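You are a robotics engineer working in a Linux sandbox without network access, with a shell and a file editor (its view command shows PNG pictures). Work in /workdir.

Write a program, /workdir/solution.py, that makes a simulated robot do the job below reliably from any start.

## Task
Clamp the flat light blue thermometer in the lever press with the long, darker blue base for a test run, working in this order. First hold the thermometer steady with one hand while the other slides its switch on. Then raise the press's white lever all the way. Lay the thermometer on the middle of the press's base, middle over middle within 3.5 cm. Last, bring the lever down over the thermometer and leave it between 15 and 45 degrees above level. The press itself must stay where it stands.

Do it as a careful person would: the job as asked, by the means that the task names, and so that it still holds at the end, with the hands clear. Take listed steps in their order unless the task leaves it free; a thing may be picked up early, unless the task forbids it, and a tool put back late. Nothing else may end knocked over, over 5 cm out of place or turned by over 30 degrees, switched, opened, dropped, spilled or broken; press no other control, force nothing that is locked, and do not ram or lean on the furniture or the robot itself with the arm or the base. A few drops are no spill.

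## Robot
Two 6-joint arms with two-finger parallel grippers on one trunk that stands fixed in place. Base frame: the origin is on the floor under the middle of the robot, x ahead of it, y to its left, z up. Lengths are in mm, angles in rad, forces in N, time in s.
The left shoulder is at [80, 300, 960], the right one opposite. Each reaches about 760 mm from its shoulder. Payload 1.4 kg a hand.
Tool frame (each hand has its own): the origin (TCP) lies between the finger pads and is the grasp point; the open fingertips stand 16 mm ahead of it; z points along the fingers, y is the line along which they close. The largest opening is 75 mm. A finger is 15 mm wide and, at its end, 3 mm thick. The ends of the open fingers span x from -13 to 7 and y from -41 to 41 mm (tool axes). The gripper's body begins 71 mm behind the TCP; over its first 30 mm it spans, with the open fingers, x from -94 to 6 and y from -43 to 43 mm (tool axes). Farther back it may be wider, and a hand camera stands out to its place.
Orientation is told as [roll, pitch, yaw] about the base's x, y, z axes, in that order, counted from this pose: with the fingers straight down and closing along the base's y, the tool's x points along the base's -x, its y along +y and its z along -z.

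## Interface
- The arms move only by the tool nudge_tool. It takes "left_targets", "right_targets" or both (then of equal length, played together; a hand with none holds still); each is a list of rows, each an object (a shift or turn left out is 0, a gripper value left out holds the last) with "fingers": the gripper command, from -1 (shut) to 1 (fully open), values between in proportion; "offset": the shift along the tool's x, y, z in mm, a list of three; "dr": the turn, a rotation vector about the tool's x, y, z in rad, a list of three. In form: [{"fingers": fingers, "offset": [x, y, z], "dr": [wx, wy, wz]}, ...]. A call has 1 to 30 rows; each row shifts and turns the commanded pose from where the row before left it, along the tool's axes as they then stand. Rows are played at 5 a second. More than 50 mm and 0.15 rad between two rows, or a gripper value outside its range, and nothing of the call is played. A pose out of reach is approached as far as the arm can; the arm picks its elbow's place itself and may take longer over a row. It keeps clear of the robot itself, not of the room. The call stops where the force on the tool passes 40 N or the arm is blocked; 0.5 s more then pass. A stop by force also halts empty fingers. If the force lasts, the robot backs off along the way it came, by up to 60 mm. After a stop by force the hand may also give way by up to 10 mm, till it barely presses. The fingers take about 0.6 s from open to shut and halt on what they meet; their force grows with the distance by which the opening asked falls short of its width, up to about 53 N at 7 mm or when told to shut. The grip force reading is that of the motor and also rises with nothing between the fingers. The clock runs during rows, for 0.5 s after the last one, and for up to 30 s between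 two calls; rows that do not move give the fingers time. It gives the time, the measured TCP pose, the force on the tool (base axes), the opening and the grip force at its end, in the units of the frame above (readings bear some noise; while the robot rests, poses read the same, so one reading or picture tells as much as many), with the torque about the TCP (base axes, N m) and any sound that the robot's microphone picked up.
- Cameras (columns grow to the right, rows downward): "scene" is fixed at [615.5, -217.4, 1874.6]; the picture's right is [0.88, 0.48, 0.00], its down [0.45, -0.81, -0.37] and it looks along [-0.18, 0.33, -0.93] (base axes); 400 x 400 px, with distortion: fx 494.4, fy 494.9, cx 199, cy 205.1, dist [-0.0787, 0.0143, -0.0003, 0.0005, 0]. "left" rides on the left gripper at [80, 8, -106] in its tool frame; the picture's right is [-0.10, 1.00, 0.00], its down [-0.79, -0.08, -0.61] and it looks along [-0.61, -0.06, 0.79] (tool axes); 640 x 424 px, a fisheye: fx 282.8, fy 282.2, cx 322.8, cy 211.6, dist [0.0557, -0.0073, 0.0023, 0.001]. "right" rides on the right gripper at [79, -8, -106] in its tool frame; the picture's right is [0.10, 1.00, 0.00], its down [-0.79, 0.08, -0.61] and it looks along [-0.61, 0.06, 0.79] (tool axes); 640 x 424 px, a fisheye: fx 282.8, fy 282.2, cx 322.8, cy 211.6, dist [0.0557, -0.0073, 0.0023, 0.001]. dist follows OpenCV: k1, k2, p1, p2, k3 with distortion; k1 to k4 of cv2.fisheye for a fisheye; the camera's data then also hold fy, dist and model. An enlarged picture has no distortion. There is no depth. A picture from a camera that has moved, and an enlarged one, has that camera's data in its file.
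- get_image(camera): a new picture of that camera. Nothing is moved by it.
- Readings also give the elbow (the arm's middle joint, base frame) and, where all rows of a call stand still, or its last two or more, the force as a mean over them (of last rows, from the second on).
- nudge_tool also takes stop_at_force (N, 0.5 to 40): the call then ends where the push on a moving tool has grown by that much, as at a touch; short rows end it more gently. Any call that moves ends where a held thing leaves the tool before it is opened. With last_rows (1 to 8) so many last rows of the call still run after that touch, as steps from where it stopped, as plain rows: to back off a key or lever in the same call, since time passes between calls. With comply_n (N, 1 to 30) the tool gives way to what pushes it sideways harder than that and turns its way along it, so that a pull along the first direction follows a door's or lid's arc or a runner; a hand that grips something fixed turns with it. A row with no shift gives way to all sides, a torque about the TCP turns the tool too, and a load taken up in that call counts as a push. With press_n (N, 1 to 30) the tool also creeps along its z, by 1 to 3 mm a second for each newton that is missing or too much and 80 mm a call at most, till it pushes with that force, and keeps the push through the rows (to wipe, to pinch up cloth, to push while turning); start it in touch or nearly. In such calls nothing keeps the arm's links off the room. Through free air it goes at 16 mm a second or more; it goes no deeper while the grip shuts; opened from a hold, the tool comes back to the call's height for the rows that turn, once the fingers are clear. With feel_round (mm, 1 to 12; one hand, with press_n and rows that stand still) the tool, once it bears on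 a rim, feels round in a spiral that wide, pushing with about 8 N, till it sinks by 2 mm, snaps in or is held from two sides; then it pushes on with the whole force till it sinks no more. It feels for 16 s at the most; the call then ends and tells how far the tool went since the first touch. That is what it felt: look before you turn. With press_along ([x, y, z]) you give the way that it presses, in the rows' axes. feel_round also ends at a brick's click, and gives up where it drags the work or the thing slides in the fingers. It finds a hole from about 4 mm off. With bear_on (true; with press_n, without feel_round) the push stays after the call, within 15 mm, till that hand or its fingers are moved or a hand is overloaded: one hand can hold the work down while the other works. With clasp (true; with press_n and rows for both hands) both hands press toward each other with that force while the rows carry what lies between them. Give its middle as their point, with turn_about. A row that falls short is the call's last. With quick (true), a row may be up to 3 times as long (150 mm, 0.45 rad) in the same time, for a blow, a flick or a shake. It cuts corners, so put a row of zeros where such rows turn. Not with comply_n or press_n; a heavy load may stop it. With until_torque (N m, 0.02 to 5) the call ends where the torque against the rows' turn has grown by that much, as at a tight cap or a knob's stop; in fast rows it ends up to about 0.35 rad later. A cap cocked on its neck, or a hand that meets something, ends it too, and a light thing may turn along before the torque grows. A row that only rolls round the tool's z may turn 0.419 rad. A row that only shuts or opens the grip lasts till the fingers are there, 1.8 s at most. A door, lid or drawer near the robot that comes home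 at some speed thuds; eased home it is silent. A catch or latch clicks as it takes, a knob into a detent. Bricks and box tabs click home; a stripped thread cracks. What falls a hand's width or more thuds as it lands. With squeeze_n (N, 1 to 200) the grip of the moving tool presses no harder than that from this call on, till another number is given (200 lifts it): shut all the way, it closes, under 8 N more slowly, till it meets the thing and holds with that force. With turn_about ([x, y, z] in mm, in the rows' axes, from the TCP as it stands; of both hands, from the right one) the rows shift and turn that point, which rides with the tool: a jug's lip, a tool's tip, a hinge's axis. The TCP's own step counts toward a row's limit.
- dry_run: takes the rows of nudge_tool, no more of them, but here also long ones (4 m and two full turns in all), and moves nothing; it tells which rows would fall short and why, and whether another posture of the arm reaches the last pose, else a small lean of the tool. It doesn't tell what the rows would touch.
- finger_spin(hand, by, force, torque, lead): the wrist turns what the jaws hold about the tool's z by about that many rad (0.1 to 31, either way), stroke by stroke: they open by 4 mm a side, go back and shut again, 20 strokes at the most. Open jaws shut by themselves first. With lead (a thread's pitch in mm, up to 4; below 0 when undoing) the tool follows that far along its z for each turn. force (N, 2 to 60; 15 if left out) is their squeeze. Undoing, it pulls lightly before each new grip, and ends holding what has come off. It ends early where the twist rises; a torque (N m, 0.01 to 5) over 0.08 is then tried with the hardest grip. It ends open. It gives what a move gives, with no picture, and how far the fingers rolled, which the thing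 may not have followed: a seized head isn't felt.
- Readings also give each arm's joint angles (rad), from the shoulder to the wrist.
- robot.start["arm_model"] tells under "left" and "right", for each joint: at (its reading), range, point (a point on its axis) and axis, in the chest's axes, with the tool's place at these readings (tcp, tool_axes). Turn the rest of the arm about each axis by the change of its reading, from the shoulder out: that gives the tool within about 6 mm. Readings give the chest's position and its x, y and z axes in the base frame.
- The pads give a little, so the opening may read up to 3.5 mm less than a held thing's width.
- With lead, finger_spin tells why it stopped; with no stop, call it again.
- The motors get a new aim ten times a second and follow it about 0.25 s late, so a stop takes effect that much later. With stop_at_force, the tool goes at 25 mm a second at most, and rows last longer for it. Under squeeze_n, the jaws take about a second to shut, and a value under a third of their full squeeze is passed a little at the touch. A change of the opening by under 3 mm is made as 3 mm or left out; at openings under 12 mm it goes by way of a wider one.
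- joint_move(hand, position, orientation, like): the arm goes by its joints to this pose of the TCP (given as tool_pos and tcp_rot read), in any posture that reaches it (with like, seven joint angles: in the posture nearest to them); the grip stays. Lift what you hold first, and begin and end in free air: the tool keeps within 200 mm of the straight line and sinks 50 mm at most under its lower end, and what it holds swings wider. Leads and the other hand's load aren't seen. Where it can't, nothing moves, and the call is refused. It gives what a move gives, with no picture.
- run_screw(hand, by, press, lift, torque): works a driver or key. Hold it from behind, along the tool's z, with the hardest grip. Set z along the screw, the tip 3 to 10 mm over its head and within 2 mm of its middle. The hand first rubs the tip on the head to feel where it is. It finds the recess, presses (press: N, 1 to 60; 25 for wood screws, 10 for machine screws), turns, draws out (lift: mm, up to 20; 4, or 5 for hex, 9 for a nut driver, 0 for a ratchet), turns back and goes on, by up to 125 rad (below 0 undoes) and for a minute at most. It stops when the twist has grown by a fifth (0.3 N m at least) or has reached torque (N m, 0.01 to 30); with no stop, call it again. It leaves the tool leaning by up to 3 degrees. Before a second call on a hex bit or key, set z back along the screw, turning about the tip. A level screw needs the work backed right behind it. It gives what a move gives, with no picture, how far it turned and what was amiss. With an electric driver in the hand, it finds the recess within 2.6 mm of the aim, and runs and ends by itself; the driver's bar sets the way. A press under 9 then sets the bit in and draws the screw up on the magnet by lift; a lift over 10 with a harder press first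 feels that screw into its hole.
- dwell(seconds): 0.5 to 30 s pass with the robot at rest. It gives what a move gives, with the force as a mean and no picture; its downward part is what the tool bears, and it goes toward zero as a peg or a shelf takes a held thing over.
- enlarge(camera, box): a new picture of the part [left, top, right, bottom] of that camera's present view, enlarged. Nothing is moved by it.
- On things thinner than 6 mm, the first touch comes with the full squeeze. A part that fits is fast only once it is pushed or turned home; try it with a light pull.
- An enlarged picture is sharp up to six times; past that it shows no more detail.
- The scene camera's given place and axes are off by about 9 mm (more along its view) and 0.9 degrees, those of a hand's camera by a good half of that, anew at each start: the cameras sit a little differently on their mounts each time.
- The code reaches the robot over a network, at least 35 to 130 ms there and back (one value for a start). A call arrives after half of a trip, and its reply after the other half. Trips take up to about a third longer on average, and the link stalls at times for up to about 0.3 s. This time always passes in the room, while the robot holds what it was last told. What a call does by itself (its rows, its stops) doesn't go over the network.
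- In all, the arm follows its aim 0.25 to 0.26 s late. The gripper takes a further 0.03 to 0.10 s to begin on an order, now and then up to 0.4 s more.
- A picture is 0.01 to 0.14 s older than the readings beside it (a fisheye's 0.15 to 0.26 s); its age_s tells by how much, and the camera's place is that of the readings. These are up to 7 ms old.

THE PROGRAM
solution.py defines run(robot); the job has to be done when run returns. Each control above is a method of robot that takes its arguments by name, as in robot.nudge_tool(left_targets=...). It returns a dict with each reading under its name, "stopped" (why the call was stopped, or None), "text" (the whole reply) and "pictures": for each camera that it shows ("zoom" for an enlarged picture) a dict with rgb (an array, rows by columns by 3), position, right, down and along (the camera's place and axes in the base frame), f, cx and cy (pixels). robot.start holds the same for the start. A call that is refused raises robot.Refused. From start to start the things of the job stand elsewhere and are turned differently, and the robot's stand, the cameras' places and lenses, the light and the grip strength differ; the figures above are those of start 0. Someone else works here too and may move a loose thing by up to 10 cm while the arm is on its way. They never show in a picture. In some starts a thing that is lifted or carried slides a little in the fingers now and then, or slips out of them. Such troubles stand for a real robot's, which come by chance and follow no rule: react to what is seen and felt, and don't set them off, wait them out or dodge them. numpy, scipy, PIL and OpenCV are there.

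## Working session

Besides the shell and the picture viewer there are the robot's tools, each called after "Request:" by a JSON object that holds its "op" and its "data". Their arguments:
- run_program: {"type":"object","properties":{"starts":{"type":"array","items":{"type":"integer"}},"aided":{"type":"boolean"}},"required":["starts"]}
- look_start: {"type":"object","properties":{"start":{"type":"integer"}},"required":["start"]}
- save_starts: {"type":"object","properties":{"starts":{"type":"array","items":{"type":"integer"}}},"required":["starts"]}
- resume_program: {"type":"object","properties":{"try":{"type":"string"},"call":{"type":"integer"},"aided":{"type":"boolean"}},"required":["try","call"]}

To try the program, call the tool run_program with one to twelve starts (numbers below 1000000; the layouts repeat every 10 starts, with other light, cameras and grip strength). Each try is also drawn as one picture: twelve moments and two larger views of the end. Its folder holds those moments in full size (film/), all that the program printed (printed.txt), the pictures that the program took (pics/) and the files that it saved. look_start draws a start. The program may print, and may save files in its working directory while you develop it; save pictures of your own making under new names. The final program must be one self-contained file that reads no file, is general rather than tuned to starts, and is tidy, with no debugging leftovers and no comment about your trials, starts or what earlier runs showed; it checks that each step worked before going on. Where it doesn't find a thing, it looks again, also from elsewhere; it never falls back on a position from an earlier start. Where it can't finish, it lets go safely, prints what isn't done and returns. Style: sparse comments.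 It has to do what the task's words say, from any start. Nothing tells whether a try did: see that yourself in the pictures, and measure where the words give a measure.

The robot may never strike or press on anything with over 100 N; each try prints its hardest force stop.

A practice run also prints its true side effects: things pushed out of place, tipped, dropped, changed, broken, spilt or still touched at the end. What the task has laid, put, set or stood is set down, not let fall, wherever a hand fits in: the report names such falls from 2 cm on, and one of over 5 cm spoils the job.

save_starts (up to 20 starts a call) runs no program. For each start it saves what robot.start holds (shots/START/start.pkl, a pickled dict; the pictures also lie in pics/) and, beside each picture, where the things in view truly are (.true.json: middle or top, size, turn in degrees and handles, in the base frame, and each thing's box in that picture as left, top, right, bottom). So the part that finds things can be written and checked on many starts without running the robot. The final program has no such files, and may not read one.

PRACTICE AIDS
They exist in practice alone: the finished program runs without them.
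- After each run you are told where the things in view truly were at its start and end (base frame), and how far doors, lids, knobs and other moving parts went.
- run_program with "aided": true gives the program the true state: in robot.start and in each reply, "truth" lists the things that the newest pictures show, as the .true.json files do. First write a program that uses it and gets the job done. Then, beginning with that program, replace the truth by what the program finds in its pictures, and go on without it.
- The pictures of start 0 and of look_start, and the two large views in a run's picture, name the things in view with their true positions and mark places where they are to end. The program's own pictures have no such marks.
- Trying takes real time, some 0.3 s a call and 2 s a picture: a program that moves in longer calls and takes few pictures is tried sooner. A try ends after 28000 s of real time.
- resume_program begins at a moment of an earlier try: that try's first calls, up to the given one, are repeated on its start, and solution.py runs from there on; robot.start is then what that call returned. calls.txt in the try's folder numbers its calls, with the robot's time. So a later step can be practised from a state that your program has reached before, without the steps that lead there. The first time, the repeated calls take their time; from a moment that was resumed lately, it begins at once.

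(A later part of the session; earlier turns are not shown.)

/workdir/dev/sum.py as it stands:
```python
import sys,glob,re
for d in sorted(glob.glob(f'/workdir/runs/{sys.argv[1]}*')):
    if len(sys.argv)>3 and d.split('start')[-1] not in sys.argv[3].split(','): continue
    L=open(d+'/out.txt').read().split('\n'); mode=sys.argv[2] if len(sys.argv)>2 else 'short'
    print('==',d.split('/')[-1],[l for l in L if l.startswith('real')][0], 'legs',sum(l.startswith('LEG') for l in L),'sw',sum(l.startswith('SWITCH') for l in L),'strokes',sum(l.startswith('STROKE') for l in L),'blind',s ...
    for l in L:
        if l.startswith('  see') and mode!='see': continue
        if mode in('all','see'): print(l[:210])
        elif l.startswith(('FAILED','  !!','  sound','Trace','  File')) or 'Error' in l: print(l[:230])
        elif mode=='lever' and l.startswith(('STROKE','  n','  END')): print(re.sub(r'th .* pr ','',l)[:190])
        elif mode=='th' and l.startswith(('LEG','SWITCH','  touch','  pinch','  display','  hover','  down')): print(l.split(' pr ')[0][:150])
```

Request:
{"op": "run_program", "data": {"starts": [320,327,330,331,332,333,334,335,336,337,338,339], "aided": true}}

```text
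start 320: the program ran to its end; ended at 534 s after 305 calls; force stops 0; side effects: none; picture: runs/040_start320/film.png
truly, at the start (base frame, mm): bath thermometer middle [591.0, -47.0, 891.0], turned -90.0 degrees; bath thermometer switch middle [556.0, -41.0, 907.0], slid to 0.0 (shut 0.0, open 13.0); pill crusher lever middle [577.0, 121.0, 926.0], turned to -0.0 degrees (shut 0.0, open 80.0); pill crusher middle [572.0, 123.0, 910.0], turned -22.0 degrees; brush cup middle [548.0, -530.0, 928.0], turned 0.0 degrees; press-on nail holder middle [678.0, 280.0, 894.0], turned -90.0 degrees; heated hair brush switch middle [698.0, -271.0, 916.0], slid to -0.0 (shut 0.0, open 13.0); powder brush middle [520.0, -650.0, 888.0], turned 0.0 degrees; comb middle [683.0, -450.0, 883.0], turned -90.0 degrees; heat mat middle [698.0, -180.0, 881.0], turned -90.0 degrees; nail lamp start button middle [693.0, 415.0, 968.0], slid to -0.0 (shut 0.0, open 3.0); heated hair brush middle [698.0, -180.0, 901.0], turned -90.0 degrees; left vanity bench cupboard door middle [437.0, 380.0, 495.0], turned to 0.0 degrees (shut 0.0, open 94.0); press-on nail holder middle [733.0, 280.0, 894.0], turned -90.0 degrees; powder brush middle [520.0, -685.0, 888.0], turned 0.0 degrees
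truly, at the end (base frame, mm): bath thermometer middle [553.0, 130.0, 905.0], turned -51.0 degrees; bath thermometer switch middle [530.0, 103.0, 921.0], slid to 13.0 (shut 0.0, open 13.0); pill crusher lever middle [589.0, 117.0, 967.0], turned to 30.7 degrees (shut 0.0, open 80.0); pill crusher middle [576.0, 122.0, 910.0], turned -22.0 degrees; brush cup middle [548.0, -530.0, 928.0], turned 0.0 degrees; powder brush middle [520.0, -650.0, 888.0], turned 0.0 degrees; powder brush middle [520.0, -685.0, 888.0], turned 0.0 degrees; nail lamp start button middle [693.0, 415.0, 968.0], slid to -0.0 (shut 0.0, open 3.0); comb middle [683.0, -450.0, 883.0], turned -90.0 degrees; press-on nail holder middle [678.0, 280.0, 894.0], turned -90.0 degrees; heated hair brush switch middle [698.0, -271.0, 916.0], slid to -0.0 (shut 0.0, open 13.0)
truly, parts that move: bath thermometer switch slides from 0 (shut) to 13 (open) mm: 0 at the start, 0 to 13 on the way, 13 at the end; pill crusher lever turns from 0 (shut) to 80 (open) degrees: -0 at the start, -0 to 80 on the way, 30.7 at the end; heated hair brush switch slides from 0 (shut) to 13 (open) mm: -0 at the start, -0 to -0 on the way, -0 at the end; nail lamp start button slides from 0 (shut) to 3 (open) mm: -0 at the start, -0 to -0 on the way, -0 at the end; left vanity bench cupboard door turns from 0 (shut) to 94 (open) degrees: 0 at the start, 0 to 0 on the way, 0 at the end; powder compact lid turns from 0 (shut) to 125 (open) degrees: -0 at the start, -0 to -0 on the way, -0 at the end; make-up mirror switch slides from 0 (shut) to 13 (open) mm: 0 at the start, 0 to 0 on the way, 0 at the end; brush washer start button slides from 0 (shut) to 3 (open) mm: -0 at the start, -0 to -0 on the way, -0 at the end

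start 327: the program ran to its end; ended at 686 s after 369 calls; force stops 0; side effects: none; picture: runs/040_start327/film.png
truly, at the start (base frame, mm): bath thermometer middle [545.0, -65.0, 891.0], turned -90.0 degrees; bath thermometer switch middle [510.0, -59.0, 907.0], slid to 0.0 (shut 0.0, open 13.0); pill crusher lever middle [519.0, 58.0, 926.0], turned to -0.0 degrees (shut 0.0, open 80.0); pill crusher middle [514.0, 56.0, 910.0], turned 22.0 degrees; brush cup middle [548.0, -530.0, 928.0], turned 0.0 degrees; press-on nail holder middle [678.0, 280.0, 894.0], turned -90.0 degrees; heated hair brush switch middle [698.0, -271.0, 916.0], slid to -0.0 (shut 0.0, open 13.0); powder brush middle [520.0, -650.0, 888.0], turned 0.0 degrees; comb middle [683.0, -450.0, 883.0], turned -90.0 degrees; heat mat middle [698.0, -180.0, 881.0], turned -90.0 degrees; nail lamp start button middle [693.0, 415.0, 968.0], slid to -0.0 (shut 0.0, open 3.0); heated hair brush middle [698.0, -180.0, 901.0], turned -90.0 degrees; left vanity bench cupboard door middle [437.0, 380.0, 495.0], turned to 0.0 degrees (shut 0.0, open 94.0); press-on nail holder middle [733.0, 280.0, 894.0], turned -90.0 degrees; powder brush middle [520.0, -685.0, 888.0], turned 0.0 degrees
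truly, at the end (base frame, mm): bath thermometer middle [498.0, 53.0, 905.0], turned 169.0 degrees; bath thermometer switch middle [498.0, 89.0, 921.0], slid to 13.0 (shut 0.0, open 13.0); pill crusher lever middle [531.0, 65.0, 967.0], turned to 31.0 degrees (shut 0.0, open 80.0); pill crusher middle [517.0, 60.0, 910.0], turned 20.0 degrees; brush cup middle [548.0, -530.0, 928.0], turned 0.0 degrees; powder brush middle [520.0, -650.0, 888.0], turned 0.0 degrees; powder brush middle [520.0, -685.0, 888.0], turned 0.0 degrees; comb middle [683.0, -450.0, 883.0], turned -90.0 degrees; heated hair brush switch middle [698.0, -271.0, 916.0], slid to -0.0 (shut 0.0, open 13.0); press-on nail holder middle [678.0, 280.0, 894.0], turned -90.0 degrees; heat mat middle [698.0, -180.0, 881.0], turned -90.0 degrees; heated hair brush middle [698.0, -180.0, 901.0], turned -90.0 degrees; nail lamp middle [723.0, 460.0, 922.0], turned -90.0 degrees
truly, parts that move: bath thermometer switch slides from 0 (shut) to 13 (open) mm: 0 at the start, 0 to 13 on the way, 13 at the end; pill crusher lever turns from 0 (shut) to 80 (open) degrees: -0 at the start, -0 to 80 on the way, 31 at the end; heated hair brush switch slides from 0 (shut) to 13 (open) mm: -0 at the start, -0 to -0 on the way, -0 at the end; nail lamp start button slides from 0 (shut) to 3 (open) mm: -0 at the start, -0 to -0 on the way, -0 at the end; left vanity bench cupboard door turns from 0 (shut) to 94 (open) degrees: 0 at the start, 0 to 0 on the way, 0 at the end; powder compact lid turns from 0 (shut) to 125 (open) degrees: -0 at the start, -0 to -0 on the way, -0 at the end; felt bit turns from 0 (shut) to 360 (open) degrees: -0 at the start, -0 to -0 on the way, -0 at the end; brush washer start button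 slides from 0 (shut) to 3 (open) mm: -0 at the start, -0 to -0 on the way, -0 at the end

start 330: the program ran to its end; ended at 523 s after 302 calls; force stops 0; side effects: none; picture: runs/040_start330/film.png
truly, at the start (base frame, mm): bath thermometer middle [591.0, -47.0, 891.0], turned -90.0 degrees; bath thermometer switch middle [556.0, -41.0, 907.0], slid to 0.0 (shut 0.0, open 13.0); pill crusher lever middle [577.0, 121.0, 926.0], turned to -0.0 degrees (shut 0.0, open 80.0); pill crusher middle [572.0, 123.0, 910.0], turned -22.0 degrees; brush cup middle [548.0, -530.0, 928.0], turned 0.0 degrees; press-on nail holder middle [678.0, 280.0, 894.0], turned -90.0 degrees; heated hair brush switch middle [698.0, -271.0, 916.0], slid to -0.0 (shut 0.0, open 13.0); powder brush middle [520.0, -650.0, 888.0], turned 0.0 degrees; comb middle [683.0, -450.0, 883.0], turned -90.0 degrees; heat mat middle [698.0, -180.0, 881.0], turned -90.0 degrees; nail lamp start button middle [693.0, 415.0, 968.0], slid to -0.0 (shut 0.0, open 3.0); left vanity bench cupboard door middle [437.0, 380.0, 495.0], turned to 0.0 degrees (shut 0.0, open 94.0); heated hair brush middle [698.0, -180.0, 901.0], turned -90.0 degrees; powder brush middle [520.0, -685.0, 888.0], turned 0.0 degrees; press-on nail holder middle [733.0, 280.0, 894.0], turned -90.0 degrees
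truly, at the end (base frame, mm): bath thermometer middle [552.0, 128.0, 905.0], turned -51.0 degrees; bath thermometer switch middle [530.0, 101.0, 921.0], slid to 13.0 (shut 0.0, open 13.0); pill crusher lever middle [586.0, 117.0, 967.0], turned to 30.7 degrees (shut 0.0, open 80.0); pill crusher middle [573.0, 123.0, 910.0], turned -22.0 degrees; brush cup middle [548.0, -530.0, 928.0], turned 0.0 degrees; powder brush middle [520.0, -650.0, 888.0], turned 0.0 degrees; powder brush middle [520.0, -685.0, 888.0], turned 0.0 degrees; nail lamp start button middle [693.0, 415.0, 968.0], slid to -0.0 (shut 0.0, open 3.0); press-on nail holder middle [678.0, 280.0, 894.0], turned -90.0 degrees; comb middle [683.0, -450.0, 883.0], turned -90.0 degrees; heated hair brush switch middle [698.0, -271.0, 916.0], slid to -0.0 (shut 0.0, open 13.0)
truly, parts that move: bath thermometer switch slides from 0 (shut) to 13 (open) mm: 0 at the start, 0 to 13 on the way, 13 at the end; pill crusher lever turns from 0 (shut) to 80 (open) degrees: -0 at the start, -0 to 80 on the way, 30.7 at the end; heated hair brush switch slides from 0 (shut) to 13 (open) mm: -0 at the start, -0 to -0 on the way, -0 at the end; nail lamp start button slides from 0 (shut) to 3 (open) mm: -0 at the start, -0 to -0 on the way, -0 at the end; left vanity bench cupboard door turns from 0 (shut) to 94 (open) degrees: 0 at the start, 0 to 0 on the way, 0 at the end; powder compact lid turns from 0 (shut) to 125 (open) degrees: -0 at the start, -0 to -0 on the way, -0 at the end; make-up mirror switch slides from 0 (shut) to 13 (open) mm: 0 at the start, 0 to 0 on the way, 0 at the end; brush washer start button slides from 0 (shut) to 3 (open) mm: -0 at the start, -0 to -0 on the way, -0 at the end

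start 331: the program ran to its end; ended at 1000 s after 485 calls; force stops 0; side effects: none; picture: runs/040_start331/film.png
truly, at the start (base frame, mm): bath thermometer middle [540.0, -86.0, 891.0], turned -90.0 degrees; bath thermometer switch middle [505.0, -80.0, 907.0], slid to 0.0 (shut 0.0, open 13.0); pill crusher lever middle [574.0, 188.0, 926.0], turned to -0.0 degrees (shut 0.0, open 80.0); pill crusher middle [572.0, 193.0, 910.0], turned -64.0 degrees; brush cup middle [548.0, -480.0, 928.0], turned 0.0 degrees; powder brush middle [520.0, -600.0, 888.0], turned 0.0 degrees; press-on nail holder middle [678.0, 330.0, 894.0], turned -90.0 degrees; powder brush middle [520.0, -635.0, 888.0], turned 0.0 degrees; comb middle [683.0, -400.0, 883.0], turned -90.0 degrees; heated hair brush switch middle [698.0, -221.0, 916.0], slid to -0.0 (shut 0.0, open 13.0); heat mat middle [698.0, -130.0, 881.0], turned -90.0 degrees; press-on nail holder middle [733.0, 330.0, 894.0], turned -90.0 degrees; nail lamp start button middle [693.0, 465.0, 968.0], slid to -0.0 (shut 0.0, open 3.0); left vanity bench cupboard door middle [437.0, 430.0, 495.0], turned to 0.0 degrees (shut 0.0, open 94.0); heated hair brush middle [698.0, -130.0, 901.0], turned -90.0 degrees
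truly, at the end (base frame, mm): bath thermometer middle [502.0, -153.0, 891.0], turned -171.0 degrees; bath thermometer switch middle [490.0, -119.0, 907.0], slid to 13.0 (shut 0.0, open 13.0); pill crusher lever middle [578.0, 180.0, 972.0], turned to 34.9 degrees (shut 0.0, open 80.0); pill crusher middle [571.0, 196.0, 910.0], turned -64.0 degrees; brush cup middle [548.0, -480.0, 928.0], turned 0.0 degrees; powder brush middle [520.0, -600.0, 888.0], turned 0.0 degrees; powder brush middle [520.0, -635.0, 888.0], turned 0.0 degrees; press-on nail holder middle [678.0, 330.0, 894.0], turned -90.0 degrees; nail lamp start button middle [693.0, 465.0, 968.0], slid to -0.0 (shut 0.0, open 3.0); comb middle [683.0, -400.0, 883.0], turned -90.0 degrees; press-on nail holder middle [733.0, 330.0, 894.0], turned -90.0 degrees
truly, parts that move: bath thermometer switch slides from 0 (shut) to 13 (open) mm: 0 at the start, 0 to 13 on the way, 13 at the end; pill crusher lever turns from 0 (shut) to 80 (open) degrees: -0 at the start, -0 to 35.1 on the way, 34.9 at the end; heated hair brush switch slides from 0 (shut) to 13 (open) mm: -0 at the start, -0 to -0 on the way, -0 at the end; nail lamp start button slides from 0 (shut) to 3 (open) mm: -0 at the start, -0 to -0 on the way, -0 at the end; left vanity bench cupboard door turns from 0 (shut) to 94 (open) degrees: 0 at the start, 0 to 0 on the way, 0 at the end; powder compact lid turns from 0 (shut) to 125 (open) degrees: -0 at the start, -0 to -0 on the way, -0 at the end; make-up mirror switch slides from 0 (shut) to 13 (open) mm: 0 at the start, 0 to 0 on the way, 0 at the end; brush washer start button slides from 0 (shut) to 3 (open) mm: -0 at the start, -0 to -0 on the way, -0 at the end
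Not done: raising the lever, laying the thermometer on the base, lowering the lever (the press or the grip gave way).

start 332: the program ran to its end; ended at 872 s after 486 calls; force stops 0; side effects: none; picture: runs/040_start332/film.png
truly, at the start (base frame, mm): bath thermometer middle [473.0, -78.0, 891.0], turned -90.0 degrees; bath thermometer switch middle [438.0, -72.0, 907.0], slid to 0.0 (shut 0.0, open 13.0); pill crusher lever middle [485.0, 167.0, 926.0], turned to -0.0 degrees (shut 0.0, open 80.0); pill crusher middle [489.0, 163.0, 910.0], turned 134.0 degrees; brush cup middle [498.0, -480.0, 928.0], turned 0.0 degrees; press-on nail holder middle [628.0, 330.0, 894.0], turned -90.0 degrees; powder brush middle [470.0, -600.0, 888.0], turned 0.0 degrees; comb middle [633.0, -400.0, 883.0], turned -90.0 degrees; heated hair brush switch middle [648.0, -221.0, 916.0], slid to -0.0 (shut 0.0, open 13.0); powder brush middle [470.0, -635.0, 888.0], turned 0.0 degrees; press-on nail holder middle [683.0, 330.0, 894.0], turned -90.0 degrees; nail lamp start button middle [643.0, 465.0, 968.0], slid to -0.0 (shut 0.0, open 3.0); heat mat middle [648.0, -130.0, 881.0], turned -90.0 degrees; heated hair brush middle [648.0, -130.0, 901.0], turned -90.0 degrees; left vanity bench cupboard door middle [387.0, 430.0, 495.0], turned to 0.0 degrees (shut 0.0, open 94.0); nail lamp middle [673.0, 510.0, 922.0], turned -90.0 degrees
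truly, at the end (base frame, mm): bath thermometer middle [493.0, 154.0, 905.0], turned 128.0 degrees; bath thermometer switch middle [516.0, 181.0, 921.0], slid to 13.0 (shut 0.0, open 13.0); pill crusher lever middle [472.0, 173.0, 969.0], turned to 32.5 degrees (shut 0.0, open 80.0); pill crusher middle [483.0, 163.0, 910.0], turned 138.0 degrees; brush cup middle [498.0, -480.0, 928.0], turned 0.0 degrees; powder brush middle [470.0, -600.0, 888.0], turned 0.0 degrees; powder brush middle [470.0, -635.0, 888.0], turned 0.0 degrees; press-on nail holder middle [628.0, 330.0, 894.0], turned -90.0 degrees; nail lamp start button middle [643.0, 465.0, 968.0], slid to -0.0 (shut 0.0, open 3.0); comb middle [633.0, -400.0, 883.0], turned -90.0 degrees; press-on nail holder middle [683.0, 330.0, 894.0], turned -90.0 degrees; heated hair brush switch middle [648.0, -221.0, 916.0], slid to -0.0 (shut 0.0, open 13.0); nail lamp middle [673.0, 510.0, 922.0], turned -90.0 degrees; nail polish cap middle [646.0, 665.0, 936.0], turned -63.0 degrees; heat mat middle [648.0, -130.0, 881.0], turned -90.0 degrees
truly, parts that move: bath thermometer switch slides from 0 (shut) to 13 (open) mm: 0 at the start, 0 to 13 on the way, 13 at the end; pill crusher lever turns from 0 (shut) to 80 (open) degrees: -0 at the start, -0 to 79.6 on the way, 32.5 at the end; heated hair brush switch slides from 0 (shut) to 13 (open) mm: -0 at the start, -0 to -0 on the way, -0 at the end; nail lamp start button slides from 0 (shut) to 3 (open) mm: -0 at the start, -0 to -0 on the way, -0 at the end; left vanity bench cupboard door turns from 0 (shut) to 94 (open) degrees: 0 at the start, 0 to 0 on the way, 0 at the end; powder compact lid turns from 0 (shut) to 125 (open) degrees: -0 at the start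, -0 to -0 on the way, -0 at the end; make-up mirror switch slides from 0 (shut) to 13 (open) mm: 0 at the start, 0 to 0 on the way, 0 at the end; brush washer start button slides from 0 (shut) to 3 (open) mm: -0 at the start, -0 to -0 on the way, -0 at the end

start 333: the program ran to its end; ended at 752 s after 411 calls; force stops 0; side effects: none; picture: runs/040_start333/film.png
truly, at the start (base frame, mm): bath thermometer middle [559.0, -109.0, 891.0], turned -90.0 degrees; bath thermometer switch middle [524.0, -103.0, 907.0], slid to 0.0 (shut 0.0, open 13.0); pill crusher lever middle [560.0, 37.0, 926.0], turned to -0.0 degrees (shut 0.0, open 80.0); pill crusher middle [555.0, 36.0, 910.0], turned 13.0 degrees; press-on nail holder middle [728.0, 230.0, 894.0], turned -90.0 degrees; brush cup middle [598.0, -580.0, 928.0], turned 0.0 degrees; heated hair brush switch middle [748.0, -321.0, 916.0], slid to -0.0 (shut 0.0, open 13.0); heat mat middle [748.0, -230.0, 881.0], turned -90.0 degrees; nail lamp start button middle [743.0, 365.0, 968.0], slid to -0.0 (shut 0.0, open 3.0); heated hair brush middle [748.0, -230.0, 901.0], turned -90.0 degrees; comb middle [733.0, -500.0, 883.0], turned -90.0 degrees; press-on nail holder middle [783.0, 230.0, 894.0], turned -90.0 degrees; left vanity bench cupboard door middle [487.0, 330.0, 495.0], turned to 0.0 degrees (shut 0.0, open 94.0); nail lamp middle [773.0, 410.0, 922.0], turned -90.0 degrees; powder brush middle [570.0, -700.0, 888.0], turned 0.0 degrees; right vanity bench cupboard door middle [487.0, -130.0, 495.0], turned to 0.0 degrees (shut 0.0, open 94.0)
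truly, at the end (base frame, mm): bath thermometer middle [537.0, 36.0, 905.0], turned 166.0 degrees; bath thermometer switch middle [539.0, 72.0, 921.0], slid to 13.0 (shut 0.0, open 13.0); pill crusher lever middle [571.0, 39.0, 967.0], turned to 31.2 degrees (shut 0.0, open 80.0); pill crusher middle [557.0, 36.0, 910.0], turned 14.0 degrees; brush cup middle [598.0, -580.0, 928.0], turned 0.0 degrees; nail lamp start button middle [743.0, 365.0, 968.0], slid to -0.0 (shut 0.0, open 3.0); heated hair brush switch middle [748.0, -321.0, 916.0], slid to -0.0 (shut 0.0, open 13.0); press-on nail holder middle [728.0, 230.0, 894.0], turned -90.0 degrees; powder brush middle [570.0, -700.0, 888.0], turned 0.0 degrees; comb middle [733.0, -500.0, 883.0], turned -90.0 degrees; nail lamp middle [773.0, 410.0, 922.0], turned -90.0 degrees; nail polish cap middle [746.0, 565.0, 936.0], turned -63.0 degrees; heat mat middle [748.0, -230.0, 881.0], turned -90.0 degrees; nail polish bottle middle [746.0, 565.0, 905.0], turned -63.0 degrees; heated hair brush middle [748.0, -230.0, 901.0], turned -90.0 degrees; powder brush middle [570.0, -735.0, 888.0], turned 0.0 degrees
truly, parts that move: bath thermometer switch slides from 0 (shut) to 13 (open) mm: 0 at the start, 0 to 13 on the way, 13 at the end; pill crusher lever turns from 0 (shut) to 80 (open) degrees: -0 at the start, -0 to 80 on the way, 31.2 at the end; heated hair brush switch slides from 0 (shut) to 13 (open) mm: -0 at the start, -0 to -0 on the way, -0 at the end; nail lamp start button slides from 0 (shut) to 3 (open) mm: -0 at the start, -0 to -0 on the way, -0 at the end; left vanity bench cupboard door turns from 0 (shut) to 94 (open) degrees: 0 at the start, 0 to 0 on the way, 0 at the end; right vanity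 bench cupboard door turns from 0 (shut) to 94 (open) degrees: 0 at the start, 0 to 0 on the way, 0 at the end; powder compact lid turns from 0 (shut) to 125 (open) degrees: -0 at the start, -0 to -0 on the way, -0 at the end; felt bit turns from 0 (shut) to 360 (open) degrees: -0 at the start, -0 to -0 on the way, -0 at the end

start 334: the program ran to its end; ended at 591 s after 315 calls; force stops 0; side effects: none; picture: runs/040_start334/film.png
truly, at the start (base frame, mm): bath thermometer middle [505.0, -115.0, 891.0], turned -90.0 degrees; bath thermometer switch middle [470.0, -109.0, 907.0], slid to 0.0 (shut 0.0, open 13.0); pill crusher lever middle [490.0, 35.0, 926.0], turned to -0.0 degrees (shut 0.0, open 80.0); pill crusher middle [488.0, 40.0, 910.0], turned -72.0 degrees; brush cup middle [498.0, -480.0, 928.0], turned 0.0 degrees; press-on nail holder middle [628.0, 330.0, 894.0], turned -90.0 degrees; powder brush middle [470.0, -600.0, 888.0], turned 0.0 degrees; comb middle [633.0, -400.0, 883.0], turned -90.0 degrees; heated hair brush switch middle [648.0, -221.0, 916.0], slid to -0.0 (shut 0.0, open 13.0); powder brush middle [470.0, -635.0, 888.0], turned 0.0 degrees; press-on nail holder middle [683.0, 330.0, 894.0], turned -90.0 degrees; nail lamp start button middle [643.0, 465.0, 968.0], slid to -0.0 (shut 0.0, open 3.0); heat mat middle [648.0, -130.0, 881.0], turned -90.0 degrees; heated hair brush middle [648.0, -130.0, 901.0], turned -90.0 degrees; left vanity bench cupboard door middle [387.0, 430.0, 495.0], turned to 0.0 degrees (shut 0.0, open 94.0); nail lamp middle [673.0, 510.0, 922.0], turned -90.0 degrees
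truly, at the end (base frame, mm): bath thermometer middle [488.0, 56.0, 905.0], turned -85.0 degrees; bath thermometer switch middle [453.0, 46.0, 921.0], slid to 13.0 (shut 0.0, open 13.0); pill crusher lever middle [492.0, 26.0, 967.0], turned to 30.5 degrees (shut 0.0, open 80.0); pill crusher middle [488.0, 40.0, 910.0], turned -74.0 degrees; brush cup middle [498.0, -480.0, 928.0], turned 0.0 degrees; powder brush middle [470.0, -600.0, 888.0], turned 0.0 degrees; powder brush middle [470.0, -635.0, 888.0], turned 0.0 degrees; press-on nail holder middle [628.0, 330.0, 894.0], turned -90.0 degrees; nail lamp start button middle [643.0, 465.0, 968.0], slid to -0.0 (shut 0.0, open 3.0); comb middle [633.0, -400.0, 883.0], turned -90.0 degrees; press-on nail holder middle [683.0, 330.0, 894.0], turned -90.0 degrees; heated hair brush switch middle [648.0, -221.0, 916.0], slid to -0.0 (shut 0.0, open 13.0); nail lamp middle [673.0, 510.0, 922.0], turned -90.0 degrees
truly, parts that move: bath thermometer switch slides from 0 (shut) to 13 (open) mm: 0 at the start, 0 to 13 on the way, 13 at the end; pill crusher lever turns from 0 (shut) to 80 (open) degrees: -0 at the start, -0 to 80 on the way, 30.5 at the end; heated hair brush switch slides from 0 (shut) to 13 (open) mm: -0 at the start, -0 to -0 on the way, -0 at the end; nail lamp start button slides from 0 (shut) to 3 (open) mm: -0 at the start, -0 to -0 on the way, -0 at the end; left vanity bench cupboard door turns from 0 (shut) to 94 (open) degrees: 0 at the start, 0 to 0 on the way, 0 at the end; powder compact lid turns from 0 (shut) to 125 (open) degrees: -0 at the start, -0 to -0 on the way, -0 at the end; brush washer start button slides from 0 (shut) to 3 (open) mm: -0 at the start, -0 to -0 on the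 way, -0 at the end; felt bit turns from 0 (shut) to 360 (open) degrees: -0 at the start, -0 to -0 on the way, -0 at the end

start 335: the program ran to its end; ended at 855 s after 492 calls; force stops 0; side effects: none; picture: runs/040_start335/film.png
truly, at the start (base frame, mm): bath thermometer middle [545.0, -128.0, 891.0], turned -90.0 degrees; bath thermometer switch middle [510.0, -122.0, 907.0], slid to 0.0 (shut 0.0, open 13.0); pill crusher lever middle [541.0, 144.0, 926.0], turned to -0.0 degrees (shut 0.0, open 80.0); pill crusher middle [542.0, 139.0, 910.0], turned 104.0 degrees; brush cup middle [498.0, -480.0, 928.0], turned 0.0 degrees; press-on nail holder middle [628.0, 330.0, 894.0], turned -90.0 degrees; powder brush middle [470.0, -600.0, 888.0], turned 0.0 degrees; comb middle [633.0, -400.0, 883.0], turned -90.0 degrees; heated hair brush switch middle [648.0, -221.0, 916.0], slid to -0.0 (shut 0.0, open 13.0); powder brush middle [470.0, -635.0, 888.0], turned 0.0 degrees; press-on nail holder middle [683.0, 330.0, 894.0], turned -90.0 degrees; nail lamp start button middle [643.0, 465.0, 968.0], slid to -0.0 (shut 0.0, open 3.0); heat mat middle [648.0, -130.0, 881.0], turned -90.0 degrees; heated hair brush middle [648.0, -130.0, 901.0], turned -90.0 degrees; left vanity bench cupboard door middle [387.0, 430.0, 495.0], turned to 0.0 degrees (shut 0.0, open 94.0); nail lamp middle [673.0, 510.0, 922.0], turned -90.0 degrees
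truly, at the end (base frame, mm): bath thermometer middle [546.0, 129.0, 905.0], turned -65.0 degrees; bath thermometer switch middle [517.0, 108.0, 921.0], slid to 13.0 (shut 0.0, open 13.0); pill crusher lever middle [537.0, 158.0, 966.0], turned to 30.2 degrees (shut 0.0, open 80.0); pill crusher middle [541.0, 144.0, 910.0], turned 105.0 degrees; brush cup middle [498.0, -480.0, 928.0], turned 0.0 degrees; powder brush middle [470.0, -600.0, 888.0], turned 0.0 degrees; powder brush middle [470.0, -635.0, 888.0], turned 0.0 degrees; comb middle [633.0, -400.0, 883.0], turned -90.0 degrees; nail lamp start button middle [643.0, 465.0, 968.0], slid to -0.0 (shut 0.0, open 3.0); press-on nail holder middle [628.0, 330.0, 894.0], turned -90.0 degrees; heated hair brush switch middle [648.0, -221.0, 916.0], slid to -0.0 (shut 0.0, open 13.0); press-on nail holder middle [683.0, 330.0, 894.0], turned -90.0 degrees; nail lamp middle [673.0, 510.0, 922.0], turned -90.0 degrees; heat mat middle [648.0, -130.0, 881.0], turned -90.0 degrees; heated hair brush middle [648.0, -130.0, 901.0], turned -90.0 degrees
truly, parts that move: bath thermometer switch slides from 0 (shut) to 13 (open) mm: 0 at the start, 0 to 13 on the way, 13 at the end; pill crusher lever turns from 0 (shut) to 80 (open) degrees: -0 at the start, -0 to 80 on the way, 30.2 at the end; heated hair brush switch slides from 0 (shut) to 13 (open) mm: -0 at the start, -0 to -0 on the way, -0 at the end; nail lamp start button slides from 0 (shut) to 3 (open) mm: -0 at the start, -0 to -0 on the way, -0 at the end; left vanity bench cupboard door turns from 0 (shut) to 94 (open) degrees: 0 at the start, 0 to 0 on the way, 0 at the end; powder compact lid turns from 0 (shut) to 125 (open) degrees: -0 at the start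, -0 to -0 on the way, -0 at the end; make-up mirror switch slides from 0 (shut) to 13 (open) mm: 0 at the start, 0 to 0 on the way, 0 at the end; brush washer start button slides from 0 (shut) to 3 (open) mm: -0 at the start, -0 to -0 on the way, -0 at the end

start 336: the program ran to its end; ended at 606 s after 344 calls; force stops 0; side effects: none; picture: runs/040_start336/film.png
truly, at the start (base frame, mm): bath thermometer middle [535.0, -257.0, 891.0], turned -90.0 degrees; bath thermometer switch middle [500.0, -251.0, 907.0], slid to 0.0 (shut 0.0, open 13.0); pill crusher lever middle [546.0, 5.0, 926.0], turned to -0.0 degrees (shut 0.0, open 80.0); pill crusher middle [541.0, 2.0, 910.0], turned 29.0 degrees; brush cup middle [548.0, -580.0, 928.0], turned 0.0 degrees; press-on nail holder middle [678.0, 230.0, 894.0], turned -90.0 degrees; heated hair brush switch middle [698.0, -321.0, 916.0], slid to -0.0 (shut 0.0, open 13.0); heat mat middle [698.0, -230.0, 881.0], turned -90.0 degrees; nail lamp start button middle [693.0, 365.0, 968.0], slid to -0.0 (shut 0.0, open 3.0); heated hair brush middle [698.0, -230.0, 901.0], turned -90.0 degrees; left vanity bench cupboard door middle [437.0, 330.0, 495.0], turned to 0.0 degrees (shut 0.0, open 94.0); comb middle [683.0, -500.0, 883.0], turned -90.0 degrees; press-on nail holder middle [733.0, 230.0, 894.0], turned -90.0 degrees; powder brush middle [520.0, -700.0, 888.0], turned 0.0 degrees; nail lamp middle [723.0, 410.0, 922.0], turned -90.0 degrees; right vanity bench cupboard door middle [437.0, -130.0, 495.0], turned to 0.0 degrees (shut 0.0, open 94.0)
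truly, at the end (base frame, mm): bath thermometer middle [526.0, -8.0, 905.0], turned 177.0 degrees; bath thermometer switch middle [521.0, 27.0, 921.0], slid to 13.0 (shut 0.0, open 13.0); pill crusher lever middle [558.0, 9.0, 969.0], turned to 32.7 degrees (shut 0.0, open 80.0); pill crusher middle [544.0, 2.0, 910.0], turned 27.0 degrees; brush cup middle [548.0, -580.0, 928.0], turned 0.0 degrees; nail lamp start button middle [693.0, 365.0, 968.0], slid to -0.0 (shut 0.0, open 3.0); powder brush middle [520.0, -700.0, 888.0], turned 0.0 degrees; heated hair brush switch middle [698.0, -321.0, 916.0], slid to -0.0 (shut 0.0, open 13.0); press-on nail holder middle [678.0, 230.0, 894.0], turned -90.0 degrees; comb middle [683.0, -500.0, 883.0], turned -90.0 degrees; powder brush middle [520.0, -735.0, 888.0], turned 0.0 degrees; nail lamp middle [723.0, 410.0, 922.0], turned -90.0 degrees; nail polish cap middle [696.0, 565.0, 936.0], turned -63.0 degrees; heat mat middle [698.0, -230.0, 881.0], turned -90.0 degrees; heated hair brush middle [698.0, -230.0, 901.0], turned -90.0 degrees; nail polish bottle middle [696.0, 565.0, 905.0], turned -63.0 degrees
truly, parts that move: bath thermometer switch slides from 0 (shut) to 13 (open) mm: 0 at the start, 0 to 13 on the way, 13 at the end; pill crusher lever turns from 0 (shut) to 80 (open) degrees: -0 at the start, -0 to 80 on the way, 32.7 at the end; heated hair brush switch slides from 0 (shut) to 13 (open) mm: -0 at the start, -0 to -0 on the way, -0 at the end; nail lamp start button slides from 0 (shut) to 3 (open) mm: -0 at the start, -0 to -0 on the way, -0 at the end; left vanity bench cupboard door turns from 0 (shut) to 94 (open) degrees: 0 at the start, 0 to 0 on the way, 0 at the end; right vanity bench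 cupboard door turns from 0 (shut) to 94 (open) degrees: 0 at the start, 0 to 0 on the way, 0 at the end; powder compact lid turns from 0 (shut) to 125 (open) degrees: -0 at the start, -0 to -0 on the way, -0 at the end; brush washer start button slides from 0 (shut) to 3 (open) mm: -0 at the start, -0 to -0 on the way, -0 at the end

start 337: the program ran to its end; ended at 608 s after 304 calls; force stops 0; side effects: none; picture: runs/040_start337/film.png
truly, at the start (base frame, mm): bath thermometer middle [545.0, -65.0, 891.0], turned -90.0 degrees; bath thermometer switch middle [510.0, -59.0, 907.0], slid to 0.0 (shut 0.0, open 13.0); pill crusher lever middle [519.0, 58.0, 926.0], turned to -0.0 degrees (shut 0.0, open 80.0); pill crusher middle [514.0, 56.0, 910.0], turned 22.0 degrees; brush cup middle [548.0, -530.0, 928.0], turned 0.0 degrees; press-on nail holder middle [678.0, 280.0, 894.0], turned -90.0 degrees; heated hair brush switch middle [698.0, -271.0, 916.0], slid to -0.0 (shut 0.0, open 13.0); powder brush middle [520.0, -650.0, 888.0], turned 0.0 degrees; comb middle [683.0, -450.0, 883.0], turned -90.0 degrees; heat mat middle [698.0, -180.0, 881.0], turned -90.0 degrees; nail lamp start button middle [693.0, 415.0, 968.0], slid to -0.0 (shut 0.0, open 3.0); heated hair brush middle [698.0, -180.0, 901.0], turned -90.0 degrees; left vanity bench cupboard door middle [437.0, 380.0, 495.0], turned to 0.0 degrees (shut 0.0, open 94.0); press-on nail holder middle [733.0, 280.0, 894.0], turned -90.0 degrees; powder brush middle [520.0, -685.0, 888.0], turned 0.0 degrees
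truly, at the end (base frame, mm): bath thermometer middle [495.0, 53.0, 905.0], turned 171.0 degrees; bath thermometer switch middle [494.0, 89.0, 921.0], slid to 13.0 (shut 0.0, open 13.0); pill crusher lever middle [530.0, 63.0, 973.0], turned to 36.1 degrees (shut 0.0, open 80.0); pill crusher middle [513.0, 56.0, 910.0], turned 21.0 degrees; brush cup middle [548.0, -530.0, 928.0], turned 0.0 degrees; powder brush middle [520.0, -650.0, 888.0], turned 0.0 degrees; powder brush middle [520.0, -685.0, 888.0], turned 0.0 degrees; comb middle [683.0, -450.0, 883.0], turned -90.0 degrees; heated hair brush switch middle [698.0, -271.0, 916.0], slid to -0.0 (shut 0.0, open 13.0); press-on nail holder middle [678.0, 280.0, 894.0], turned -90.0 degrees; heat mat middle [698.0, -180.0, 881.0], turned -90.0 degrees; heated hair brush middle [698.0, -180.0, 901.0], turned -90.0 degrees; nail lamp middle [723.0, 460.0, 922.0], turned -90.0 degrees
truly, parts that move: bath thermometer switch slides from 0 (shut) to 13 (open) mm: 0 at the start, 0 to 13 on the way, 13 at the end; pill crusher lever turns from 0 (shut) to 80 (open) degrees: -0 at the start, -0 to 80 on the way, 36.1 at the end; heated hair brush switch slides from 0 (shut) to 13 (open) mm: -0 at the start, -0 to -0 on the way, -0 at the end; nail lamp start button slides from 0 (shut) to 3 (open) mm: -0 at the start, -0 to -0 on the way, -0 at the end; left vanity bench cupboard door turns from 0 (shut) to 94 (open) degrees: 0 at the start, 0 to 0 on the way, 0 at the end; powder compact lid turns from 0 (shut) to 125 (open) degrees: -0 at the start, -0 to -0 on the way, -0 at the end; felt bit turns from 0 (shut) to 360 (open) degrees: -0 at the start, -0 to -0 on the way, -0 at the end; brush washer start button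 slides from 0 (shut) to 3 (open) mm: -0 at the start, -0 to -0 on the way, -0 at the end

start 338: the program ran to its end; ended at 667 s after 401 calls; force stops 0; side effects: none; picture: runs/040_start338/film.png
truly, at the start (base frame, mm): bath thermometer middle [628.0, -113.0, 891.0], turned -90.0 degrees; bath thermometer switch middle [593.0, -107.0, 907.0], slid to 0.0 (shut 0.0, open 13.0); pill crusher lever middle [614.0, 81.0, 926.0], turned to -0.0 degrees (shut 0.0, open 80.0); pill crusher middle [609.0, 78.0, 910.0], turned 35.0 degrees; brush cup middle [598.0, -530.0, 928.0], turned 0.0 degrees; press-on nail holder middle [728.0, 280.0, 894.0], turned -90.0 degrees; heated hair brush switch middle [748.0, -271.0, 916.0], slid to -0.0 (shut 0.0, open 13.0); comb middle [733.0, -450.0, 883.0], turned -90.0 degrees; heat mat middle [748.0, -180.0, 881.0], turned -90.0 degrees; nail lamp start button middle [743.0, 415.0, 968.0], slid to -0.0 (shut 0.0, open 3.0); heated hair brush middle [748.0, -180.0, 901.0], turned -90.0 degrees; powder brush middle [570.0, -650.0, 888.0], turned 0.0 degrees; press-on nail holder middle [783.0, 280.0, 894.0], turned -90.0 degrees; left vanity bench cupboard door middle [487.0, 380.0, 495.0], turned to 0.0 degrees (shut 0.0, open 94.0); powder brush middle [570.0, -685.0, 888.0], turned 0.0 degrees; nail lamp middle [773.0, 460.0, 922.0], turned -90.0 degrees
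truly, at the end (base frame, mm): bath thermometer middle [597.0, 66.0, 905.0], turned -128.0 degrees; bath thermometer switch middle [565.0, 82.0, 921.0], slid to 13.0 (shut 0.0, open 13.0); pill crusher lever middle [622.0, 85.0, 969.0], turned to 32.7 degrees (shut 0.0, open 80.0); pill crusher middle [608.0, 76.0, 910.0], turned 32.0 degrees; brush cup middle [598.0, -530.0, 928.0], turned 0.0 degrees; nail lamp start button middle [743.0, 415.0, 968.0], slid to -0.0 (shut 0.0, open 3.0); powder brush middle [570.0, -650.0, 888.0], turned 0.0 degrees; press-on nail holder middle [728.0, 280.0, 894.0], turned -90.0 degrees; comb middle [733.0, -450.0, 883.0], turned -90.0 degrees; powder brush middle [570.0, -685.0, 888.0], turned 0.0 degrees; heated hair brush switch middle [748.0, -271.0, 916.0], slid to -0.0 (shut 0.0, open 13.0); nail lamp middle [773.0, 460.0, 922.0], turned -90.0 degrees; press-on nail holder middle [783.0, 280.0, 894.0], turned -90.0 degrees; nail polish cap middle [746.0, 615.0, 936.0], turned -63.0 degrees; heat mat middle [748.0, -180.0, 881.0], turned -90.0 degrees; heated hair brush middle [748.0, -180.0, 901.0], turned -90.0 degrees
truly, parts that move: bath thermometer switch slides from 0 (shut) to 13 (open) mm: 0 at the start, 0 to 13 on the way, 13 at the end; pill crusher lever turns from 0 (shut) to 80 (open) degrees: -0 at the start, -0 to 80 on the way, 32.7 at the end; heated hair brush switch slides from 0 (shut) to 13 (open) mm: -0 at the start, -0 to -0 on the way, -0 at the end; nail lamp start button slides from 0 (shut) to 3 (open) mm: -0 at the start, -0 to -0 on the way, -0 at the end; left vanity bench cupboard door turns from 0 (shut) to 94 (open) degrees: 0 at the start, 0 to 0 on the way, 0 at the end; powder compact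 lid turns from 0 (shut) to 125 (open) degrees: -0 at the start, -0 to -0 on the way, -0 at the end; felt bit turns from 0 (shut) to 360 (open) degrees: -0 at the start, -0 to -0 on the way, -0 at the end; brush washer start button slides from 0 (shut) to 3 (open) mm: -0 at the start, -0 to -0 on the way, -0 at the end

start 339: the program ran to its end; ended at 566 s after 300 calls; force stops 0; side effects: none; picture: runs/040_start339/film.png
truly, at the start (base frame, mm): bath thermometer middle [445.0, -59.0, 891.0], turned -90.0 degrees; bath thermometer switch middle [410.0, -53.0, 907.0], slid to 0.0 (shut 0.0, open 13.0); pill crusher lever middle [483.0, 103.0, 926.0], turned to -0.0 degrees (shut 0.0, open 80.0); pill crusher middle [480.0, 98.0, 910.0], turned 57.0 degrees; press-on nail holder middle [628.0, 230.0, 894.0], turned -90.0 degrees; brush cup middle [498.0, -580.0, 928.0], turned 0.0 degrees; heated hair brush switch middle [648.0, -321.0, 916.0], slid to -0.0 (shut 0.0, open 13.0); heat mat middle [648.0, -230.0, 881.0], turned -90.0 degrees; heated hair brush middle [648.0, -230.0, 901.0], turned -90.0 degrees; nail lamp start button middle [643.0, 365.0, 968.0], slid to -0.0 (shut 0.0, open 3.0); comb middle [633.0, -500.0, 883.0], turned -90.0 degrees; press-on nail holder middle [683.0, 230.0, 894.0], turned -90.0 degrees; nail lamp middle [673.0, 410.0, 922.0], turned -90.0 degrees; left vanity bench cupboard door middle [387.0, 330.0, 495.0], turned to 0.0 degrees (shut 0.0, open 94.0); powder brush middle [470.0, -700.0, 888.0], turned 0.0 degrees; nail polish bottle middle [646.0, 565.0, 905.0], turned -63.0 degrees
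truly, at the end (base frame, mm): bath thermometer middle [473.0, 91.0, 905.0], turned -113.0 degrees; bath thermometer switch middle [438.0, 98.0, 921.0], slid to 13.0 (shut 0.0, open 13.0); pill crusher lever middle [491.0, 118.0, 971.0], turned to 33.9 degrees (shut 0.0, open 80.0); pill crusher middle [482.0, 104.0, 910.0], turned 57.0 degrees; brush cup middle [498.0, -580.0, 928.0], turned 0.0 degrees; nail lamp start button middle [643.0, 365.0, 968.0], slid to -0.0 (shut 0.0, open 3.0); comb middle [633.0, -500.0, 883.0], turned -90.0 degrees; press-on nail holder middle [628.0, 230.0, 894.0], turned -90.0 degrees; powder brush middle [470.0, -700.0, 888.0], turned 0.0 degrees; heat mat middle [648.0, -230.0, 881.0], turned -90.0 degrees; heated hair brush middle [648.0, -230.0, 901.0], turned -90.0 degrees; nail lamp middle [673.0, 410.0, 922.0], turned -90.0 degrees; nail polish cap middle [646.0, 565.0, 936.0], turned -63.0 degrees; nail polish bottle middle [646.0, 565.0, 905.0], turned -63.0 degrees; powder brush middle [470.0, -735.0, 888.0], turned 0.0 degrees; press-on nail holder middle [683.0, 230.0, 894.0], turned -90.0 degrees
truly, parts that move: bath thermometer switch slides from 0 (shut) to 13 (open) mm: 0 at the start, 0 to 13 on the way, 13 at the end; pill crusher lever turns from 0 (shut) to 80 (open) degrees: -0 at the start, -0 to 80 on the way, 33.9 at the end; heated hair brush switch slides from 0 (shut) to 13 (open) mm: -0 at the start, -0 to -0 on the way, -0 at the end; nail lamp start button slides from 0 (shut) to 3 (open) mm: -0 at the start, -0 to -0 on the way, -0 at the end; left vanity bench cupboard door turns from 0 (shut) to 94 (open) degrees: 0 at the start, 0 to 0 on the way, 0 at the end; powder compact lid turns from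 0 (shut) to 125 (open) degrees: -0 at the start, -0 to -0 on the way, -0 at the end; make-up mirror switch slides from 0 (shut) to 13 (open) mm: 0 at the start, 0 to 0 on the way, 0 at the end; brush washer start button slides from 0 (shut) to 3 (open) mm: -0 at the start, -0 to -0 on the way, -0 at the end
```

```bash
cd /workdir && python dev/st.py 040 331; python dev/sum.py 040 lever 331 | cut -c1-220
```

```text
040/331 0>30r l20 h12 a3.7 s17 W13- sl25 at -40,-12 eff 17/17/23 to 5 tilt 4 d -3,-2,0 [ .7 .4 -.6]  e grip gave way 
040/331 2>31r l24 h14 a6.0 s0 W12- sl25 at -69,-7 eff 16/17/25 to 30 tilt 3 d 1,-0,0 [ .7 .2 -.7]  e grip gave way 
040/331 27>45r l20 h12 a4.6 s34 W12- sl40 at -58,-0 eff 0/18/26 to 30 tilt 3 d -1,0,1 [1. .1 .2]  e grip gave way 
040/331 28>49r l12 h10 a7.2 s31 W12- sl40 at -73,-5 eff 0/14/14 to 28 tilt 1 d 2,-1,-1 [ 1. -.1 .2]  er did not give 
040/331 28>38r l20 h12 a2.6 s28 W12- sl40 at -56,-0 eff 0/19/23 to 30 tilt 3 d -0,1,1 [ 1. -. .]  e grip gave way 
040/331 28>49r l15 h10 a5.5 s24 W12- sl40 FAILED the right hand did not get to the press 
040/331 28>49r l17 h10 a5.1 s10 W12- sl40 at -68,-7 eff 0/19/26 to 30 tilt 2 d -0,-1,1 [1. .1 .2]  e grip gave way 
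040/331 29>49r l16 h10 a6.3 s35 W12- sl40 at -69,-6 eff 0/19/24 to 30 tilt 1 d -0,1,1 [.9 .1 .5]  e grip gave way 
040/331 29>39r l20 h12 a3.7 s32 W12- sl40 at -72,-7 eff 21/21/25 to 33 tilt 3 d 2,-1,-1 [ 1.  .1 -.2]  e grip gave way 
040/331 31>40r l20 h12 a4.5 s35 W12- sl40 at -70,-6 eff 18/18/25 to 36 tilt 1 d -0,1,2 [1. .1 .2]  e grip gave way 
040/331 34>52r l16 h10 a4.4 s25 W13- sl40 at -56,-12 eff 0/18/19 to 37 tilt 3 d 0,0,1 [.9 .3 .4]  e grip gave way 
040/331 34>44r l17 h12 a4.4 s40 W12- sl40 at -57,-7 eff 18/18/23 to 39 tilt 4 d 1,-4,-4 [ 1. -.1 .2]  e grip gave way 
== 040_start331 real 2361.85 cpu 277.75 legs 1 sw 1 strokes 12 blind 15 Not done: raising the lever, laying the thermometer on the base, lowering the lever (the press or the grip gave way).
STROKE 0.14 [30r l20 h12 a3.7 s17 W13- sl25] [50r l15 h10 a4.5 s32 W12- sl40] [80l l11 h22 a2.1 s25 W28+ sl0] gz [ 0.7  0.4 -0.6] hz [-0.2  0.8 -0.6]
  n12 0:2 0:4 -0:5 -0:8 -0:10 -0:12 -0:15 -0:16 5:17 most 23 astray [ 1.6 -4.4] drift [-2.8  3.8 10.2] rot [ 1.   3.  -0.3] ft [21. 14.] tilt 4 dL -3 slip 0.0
FAILED the press or the grip gave way |T th 502 -153 891 y-171 t0 sw13.0 pr 570 196 910 y-65 t0 L1.7
STROKE 1.87 [31r l24 h14 a6.0 s0 W12- sl25] [51r l16 h10 a5.6 s39 W12- sl40] [80l l11 h22 a2.9 s18 W28+ sl0] gz [ 0.7  0.2 -0.7] hz [-0.4  0.8 -0.5]
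  n12 1:12 1:14 2:15 5:17 8:17 12:17 19:16 23:16 30:16 most 25 astray [-1.1 -3.4] drift [-3.7  1.6  8.8] rot [-0.8  1.6  0.4] ft [31. 14.] tilt 3 dL -2 slip 0.0
FAILED the press or the grip gave way |T th 502 -153 891 y-171 t0 sw13.0 pr 570 196 910 y-65 t0 L27.6
STROKE 27.1 [45r l20 h12 a4.6 s34 W12- sl40] [80l l10 h20 a4.2 s28 W26+ sl0] gz [1.  0.1 0.2] hz [-0.4  0.8 -0.5]
  n7 27:10 27:12 27:13 27:15 27:17 28:18 30:18 most 26 astray [ 1.6 -2.9] drift [-2.4  3.5  9.1] rot [-1.1  2.4 -0.4] ft [24. 13.] tilt 3 dL -2 slip 0.0
FAILED the press or the grip gave way |T th 502 -153 891 y-171 t0 sw13.0 pr 570 197 910 y-64 t0 L28.2
STROKE 27.9 [49r l12 h10 a7.2 s31 W12- sl40] [80l l11 h20 a7.5 s54 W26+ sl0] gz [ 1.  -0.1  0.2] hz [ 0.   0.9 -0.5]
  n4 28:11 28:12 28:14 28:14 most 14 astray [ 1.5 -3.1] drift [0.3 0.7 1.2] rot [-1.8  2.8 -0.7] ft [21. 12.] tilt 1 dL -1 slip 0.0
FAILED the lever did not give |T th 502 -153 891 y-171 t0 sw13.0 pr 571 195 910 y-65 t0 L27.7
STROKE 27.77 [38r l20 h12 a2.6 s28 W12- sl40] [49r l18 h10 a4.7 s42 W12- sl40] [80l l11 h22 a2.5 s28 W28+ sl0] gz [ 1. -0.  0.] hz [ 0.   0.9 -0.5]
  n7 27:11 27:12 28:14 28:15 28:17 29:18 30:19 most 23 astray [ 1.8 -2.3] drift [-2.   3.3  9. ] rot [-0.7  2.2  0.4] ft [24. 12.] tilt 3 dL -2 slip 0.0
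FAILED the press or the grip gave way |T th 502 -153 891 y-171 t0 sw13.0 pr 572 196 910 y-64 t0 L27.8
STROKE 27.68 [49r l15 h10 a5.5 s24 W12- sl40] [80l l11 h22 a3.4 s20 W28+ sl0] gz [0.9 0.3 0.4] hz [-0.4  0.8 -0.5]
FAILED the right hand did not get to the press |T th 502 -153 891 y-171 t0 sw13.0 pr 572 196 910 y-64 t0 L27.8
STROKE 27.7 [49r l17 h10 a5.1 s10 W12- sl40] [80l l11 h20 a4.9 s29 W27+ sl0] gz [1.  0.1 0.2] hz [ 0.   0.9 -0.5]
  n7 27:11 27:12 27:14 27:16 27:18 28:19 30:19 most 26 astray [ 1.1 -4.2] drift [-0.8  3.7  7.8] rot [-1.3  2.5 -0.6] ft [25. 13.] tilt 2 dL -1 slip 0.0
FAILED the press or the grip gave way |T th 502 -153 891 y-171 t0 sw13.0 pr 572 196 910 y-63 t0 L28.8
STROKE 28.72 [49r l16 h10 a6.3 s35 W12- sl40] [80l l11 h22 a4.0 s22 W28+ sl0] gz [0.9 0.1 0.5] hz [-0.2  0.8 -0.5]
  n5 28:12 28:13 28:15 29:17 30:19 most 24 astray [-1.7 -1.4] drift [-2.2  2.6  7.2] rot [-1.   2.7  0.7] ft [23. 13.] tilt 1 dL -1 slip 0.0
FAILED the press or the grip gave way |T th 502 -153 891 y-171 t0 sw13.0 pr 573 198 910 y-62 t0 L29.1
STROKE 29.23 [39r l20 h12 a3.7 s32 W12- sl40] [80l l9 h20 a3.5 s23 W26+ sl0] gz [ 1.   0.1 -0.2] hz [-0.2  0.8 -0.5]
  n8 29:12 29:13 29:15 29:16 29:18 29:19 30:21 33:21 most 25 astray [ 2.1 -5. ] drift [0.6 5.2 9.5] rot [-1.8  2.7 -0.6] ft [29. 13.] tilt 3 dL -3 slip 0.0
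FAILED the press or the grip gave way |T th 502 -153 891 y-171 t0 sw13.0 pr 573 197 910 y-63 t0 L30.4
STROKE 30.53 [40r l20 h12 a4.5 s35 W12- sl40] [80l l9 h20 a2.6 s14 W26+ sl0] gz [1.  0.1 0.2] hz [-0.4  0.8 -0.5]
  n6 30:13 30:15 30:16 31:18 32:18 36:18 most 25 astray [-2.2 -2.2] drift [-0.7  3.5  8.3] rot [ 0.6  2.4 -0.5] ft [24. 13.] tilt 1 dL -2 slip 0.0
FAILED the press or the grip gave way |T th 502 -153 891 y-171 t0 sw13.0 pr 574 199 910 y-61 t0 L34.1
STROKE 34.0 [52r l16 h10 a4.4 s25 W13- sl40] [80l l11 h22 a4.4 s35 W28+ sl0] gz [0.9 0.3 0.4] hz [-0.4  0.8 -0.5]
  n6 33:12 33:13 33:15 34:16 35:18 37:18 most 19 astray [ 2.5 -7.8] drift [-2.6  5.2 12.1] rot [-1.5  2.8 -1.2] ft [26. 14.] tilt 3 dL -3 slip 0.0
FAILED the press or the grip gave way |T th 502 -153 891 y-171 t0 sw13.0 pr 574 199 910 y-60 t0 L34.4
STROKE 34.46 [44r l17 h12 a4.4 s40 W12- sl40] [80l l9 h22 a2.3 s13 W28+ sl0] gz [ 1.  -0.1  0.2] hz [-0.2  0.8 -0.5]
  n6 34:12 34:14 34:15 35:16 36:18 39:18 most 23 astray [-3.1 -8.8] drift [-1.3  5.2 15.3] rot [-1.5  2.4 -0.8] ft [26. 12.] tilt 4 dL -4 slip 0.0
FAILED the press or the grip gave way |T th 502 -153 891 y-171 t0 sw13.0 pr 571 196 910 y-64 t0 L34.9
```

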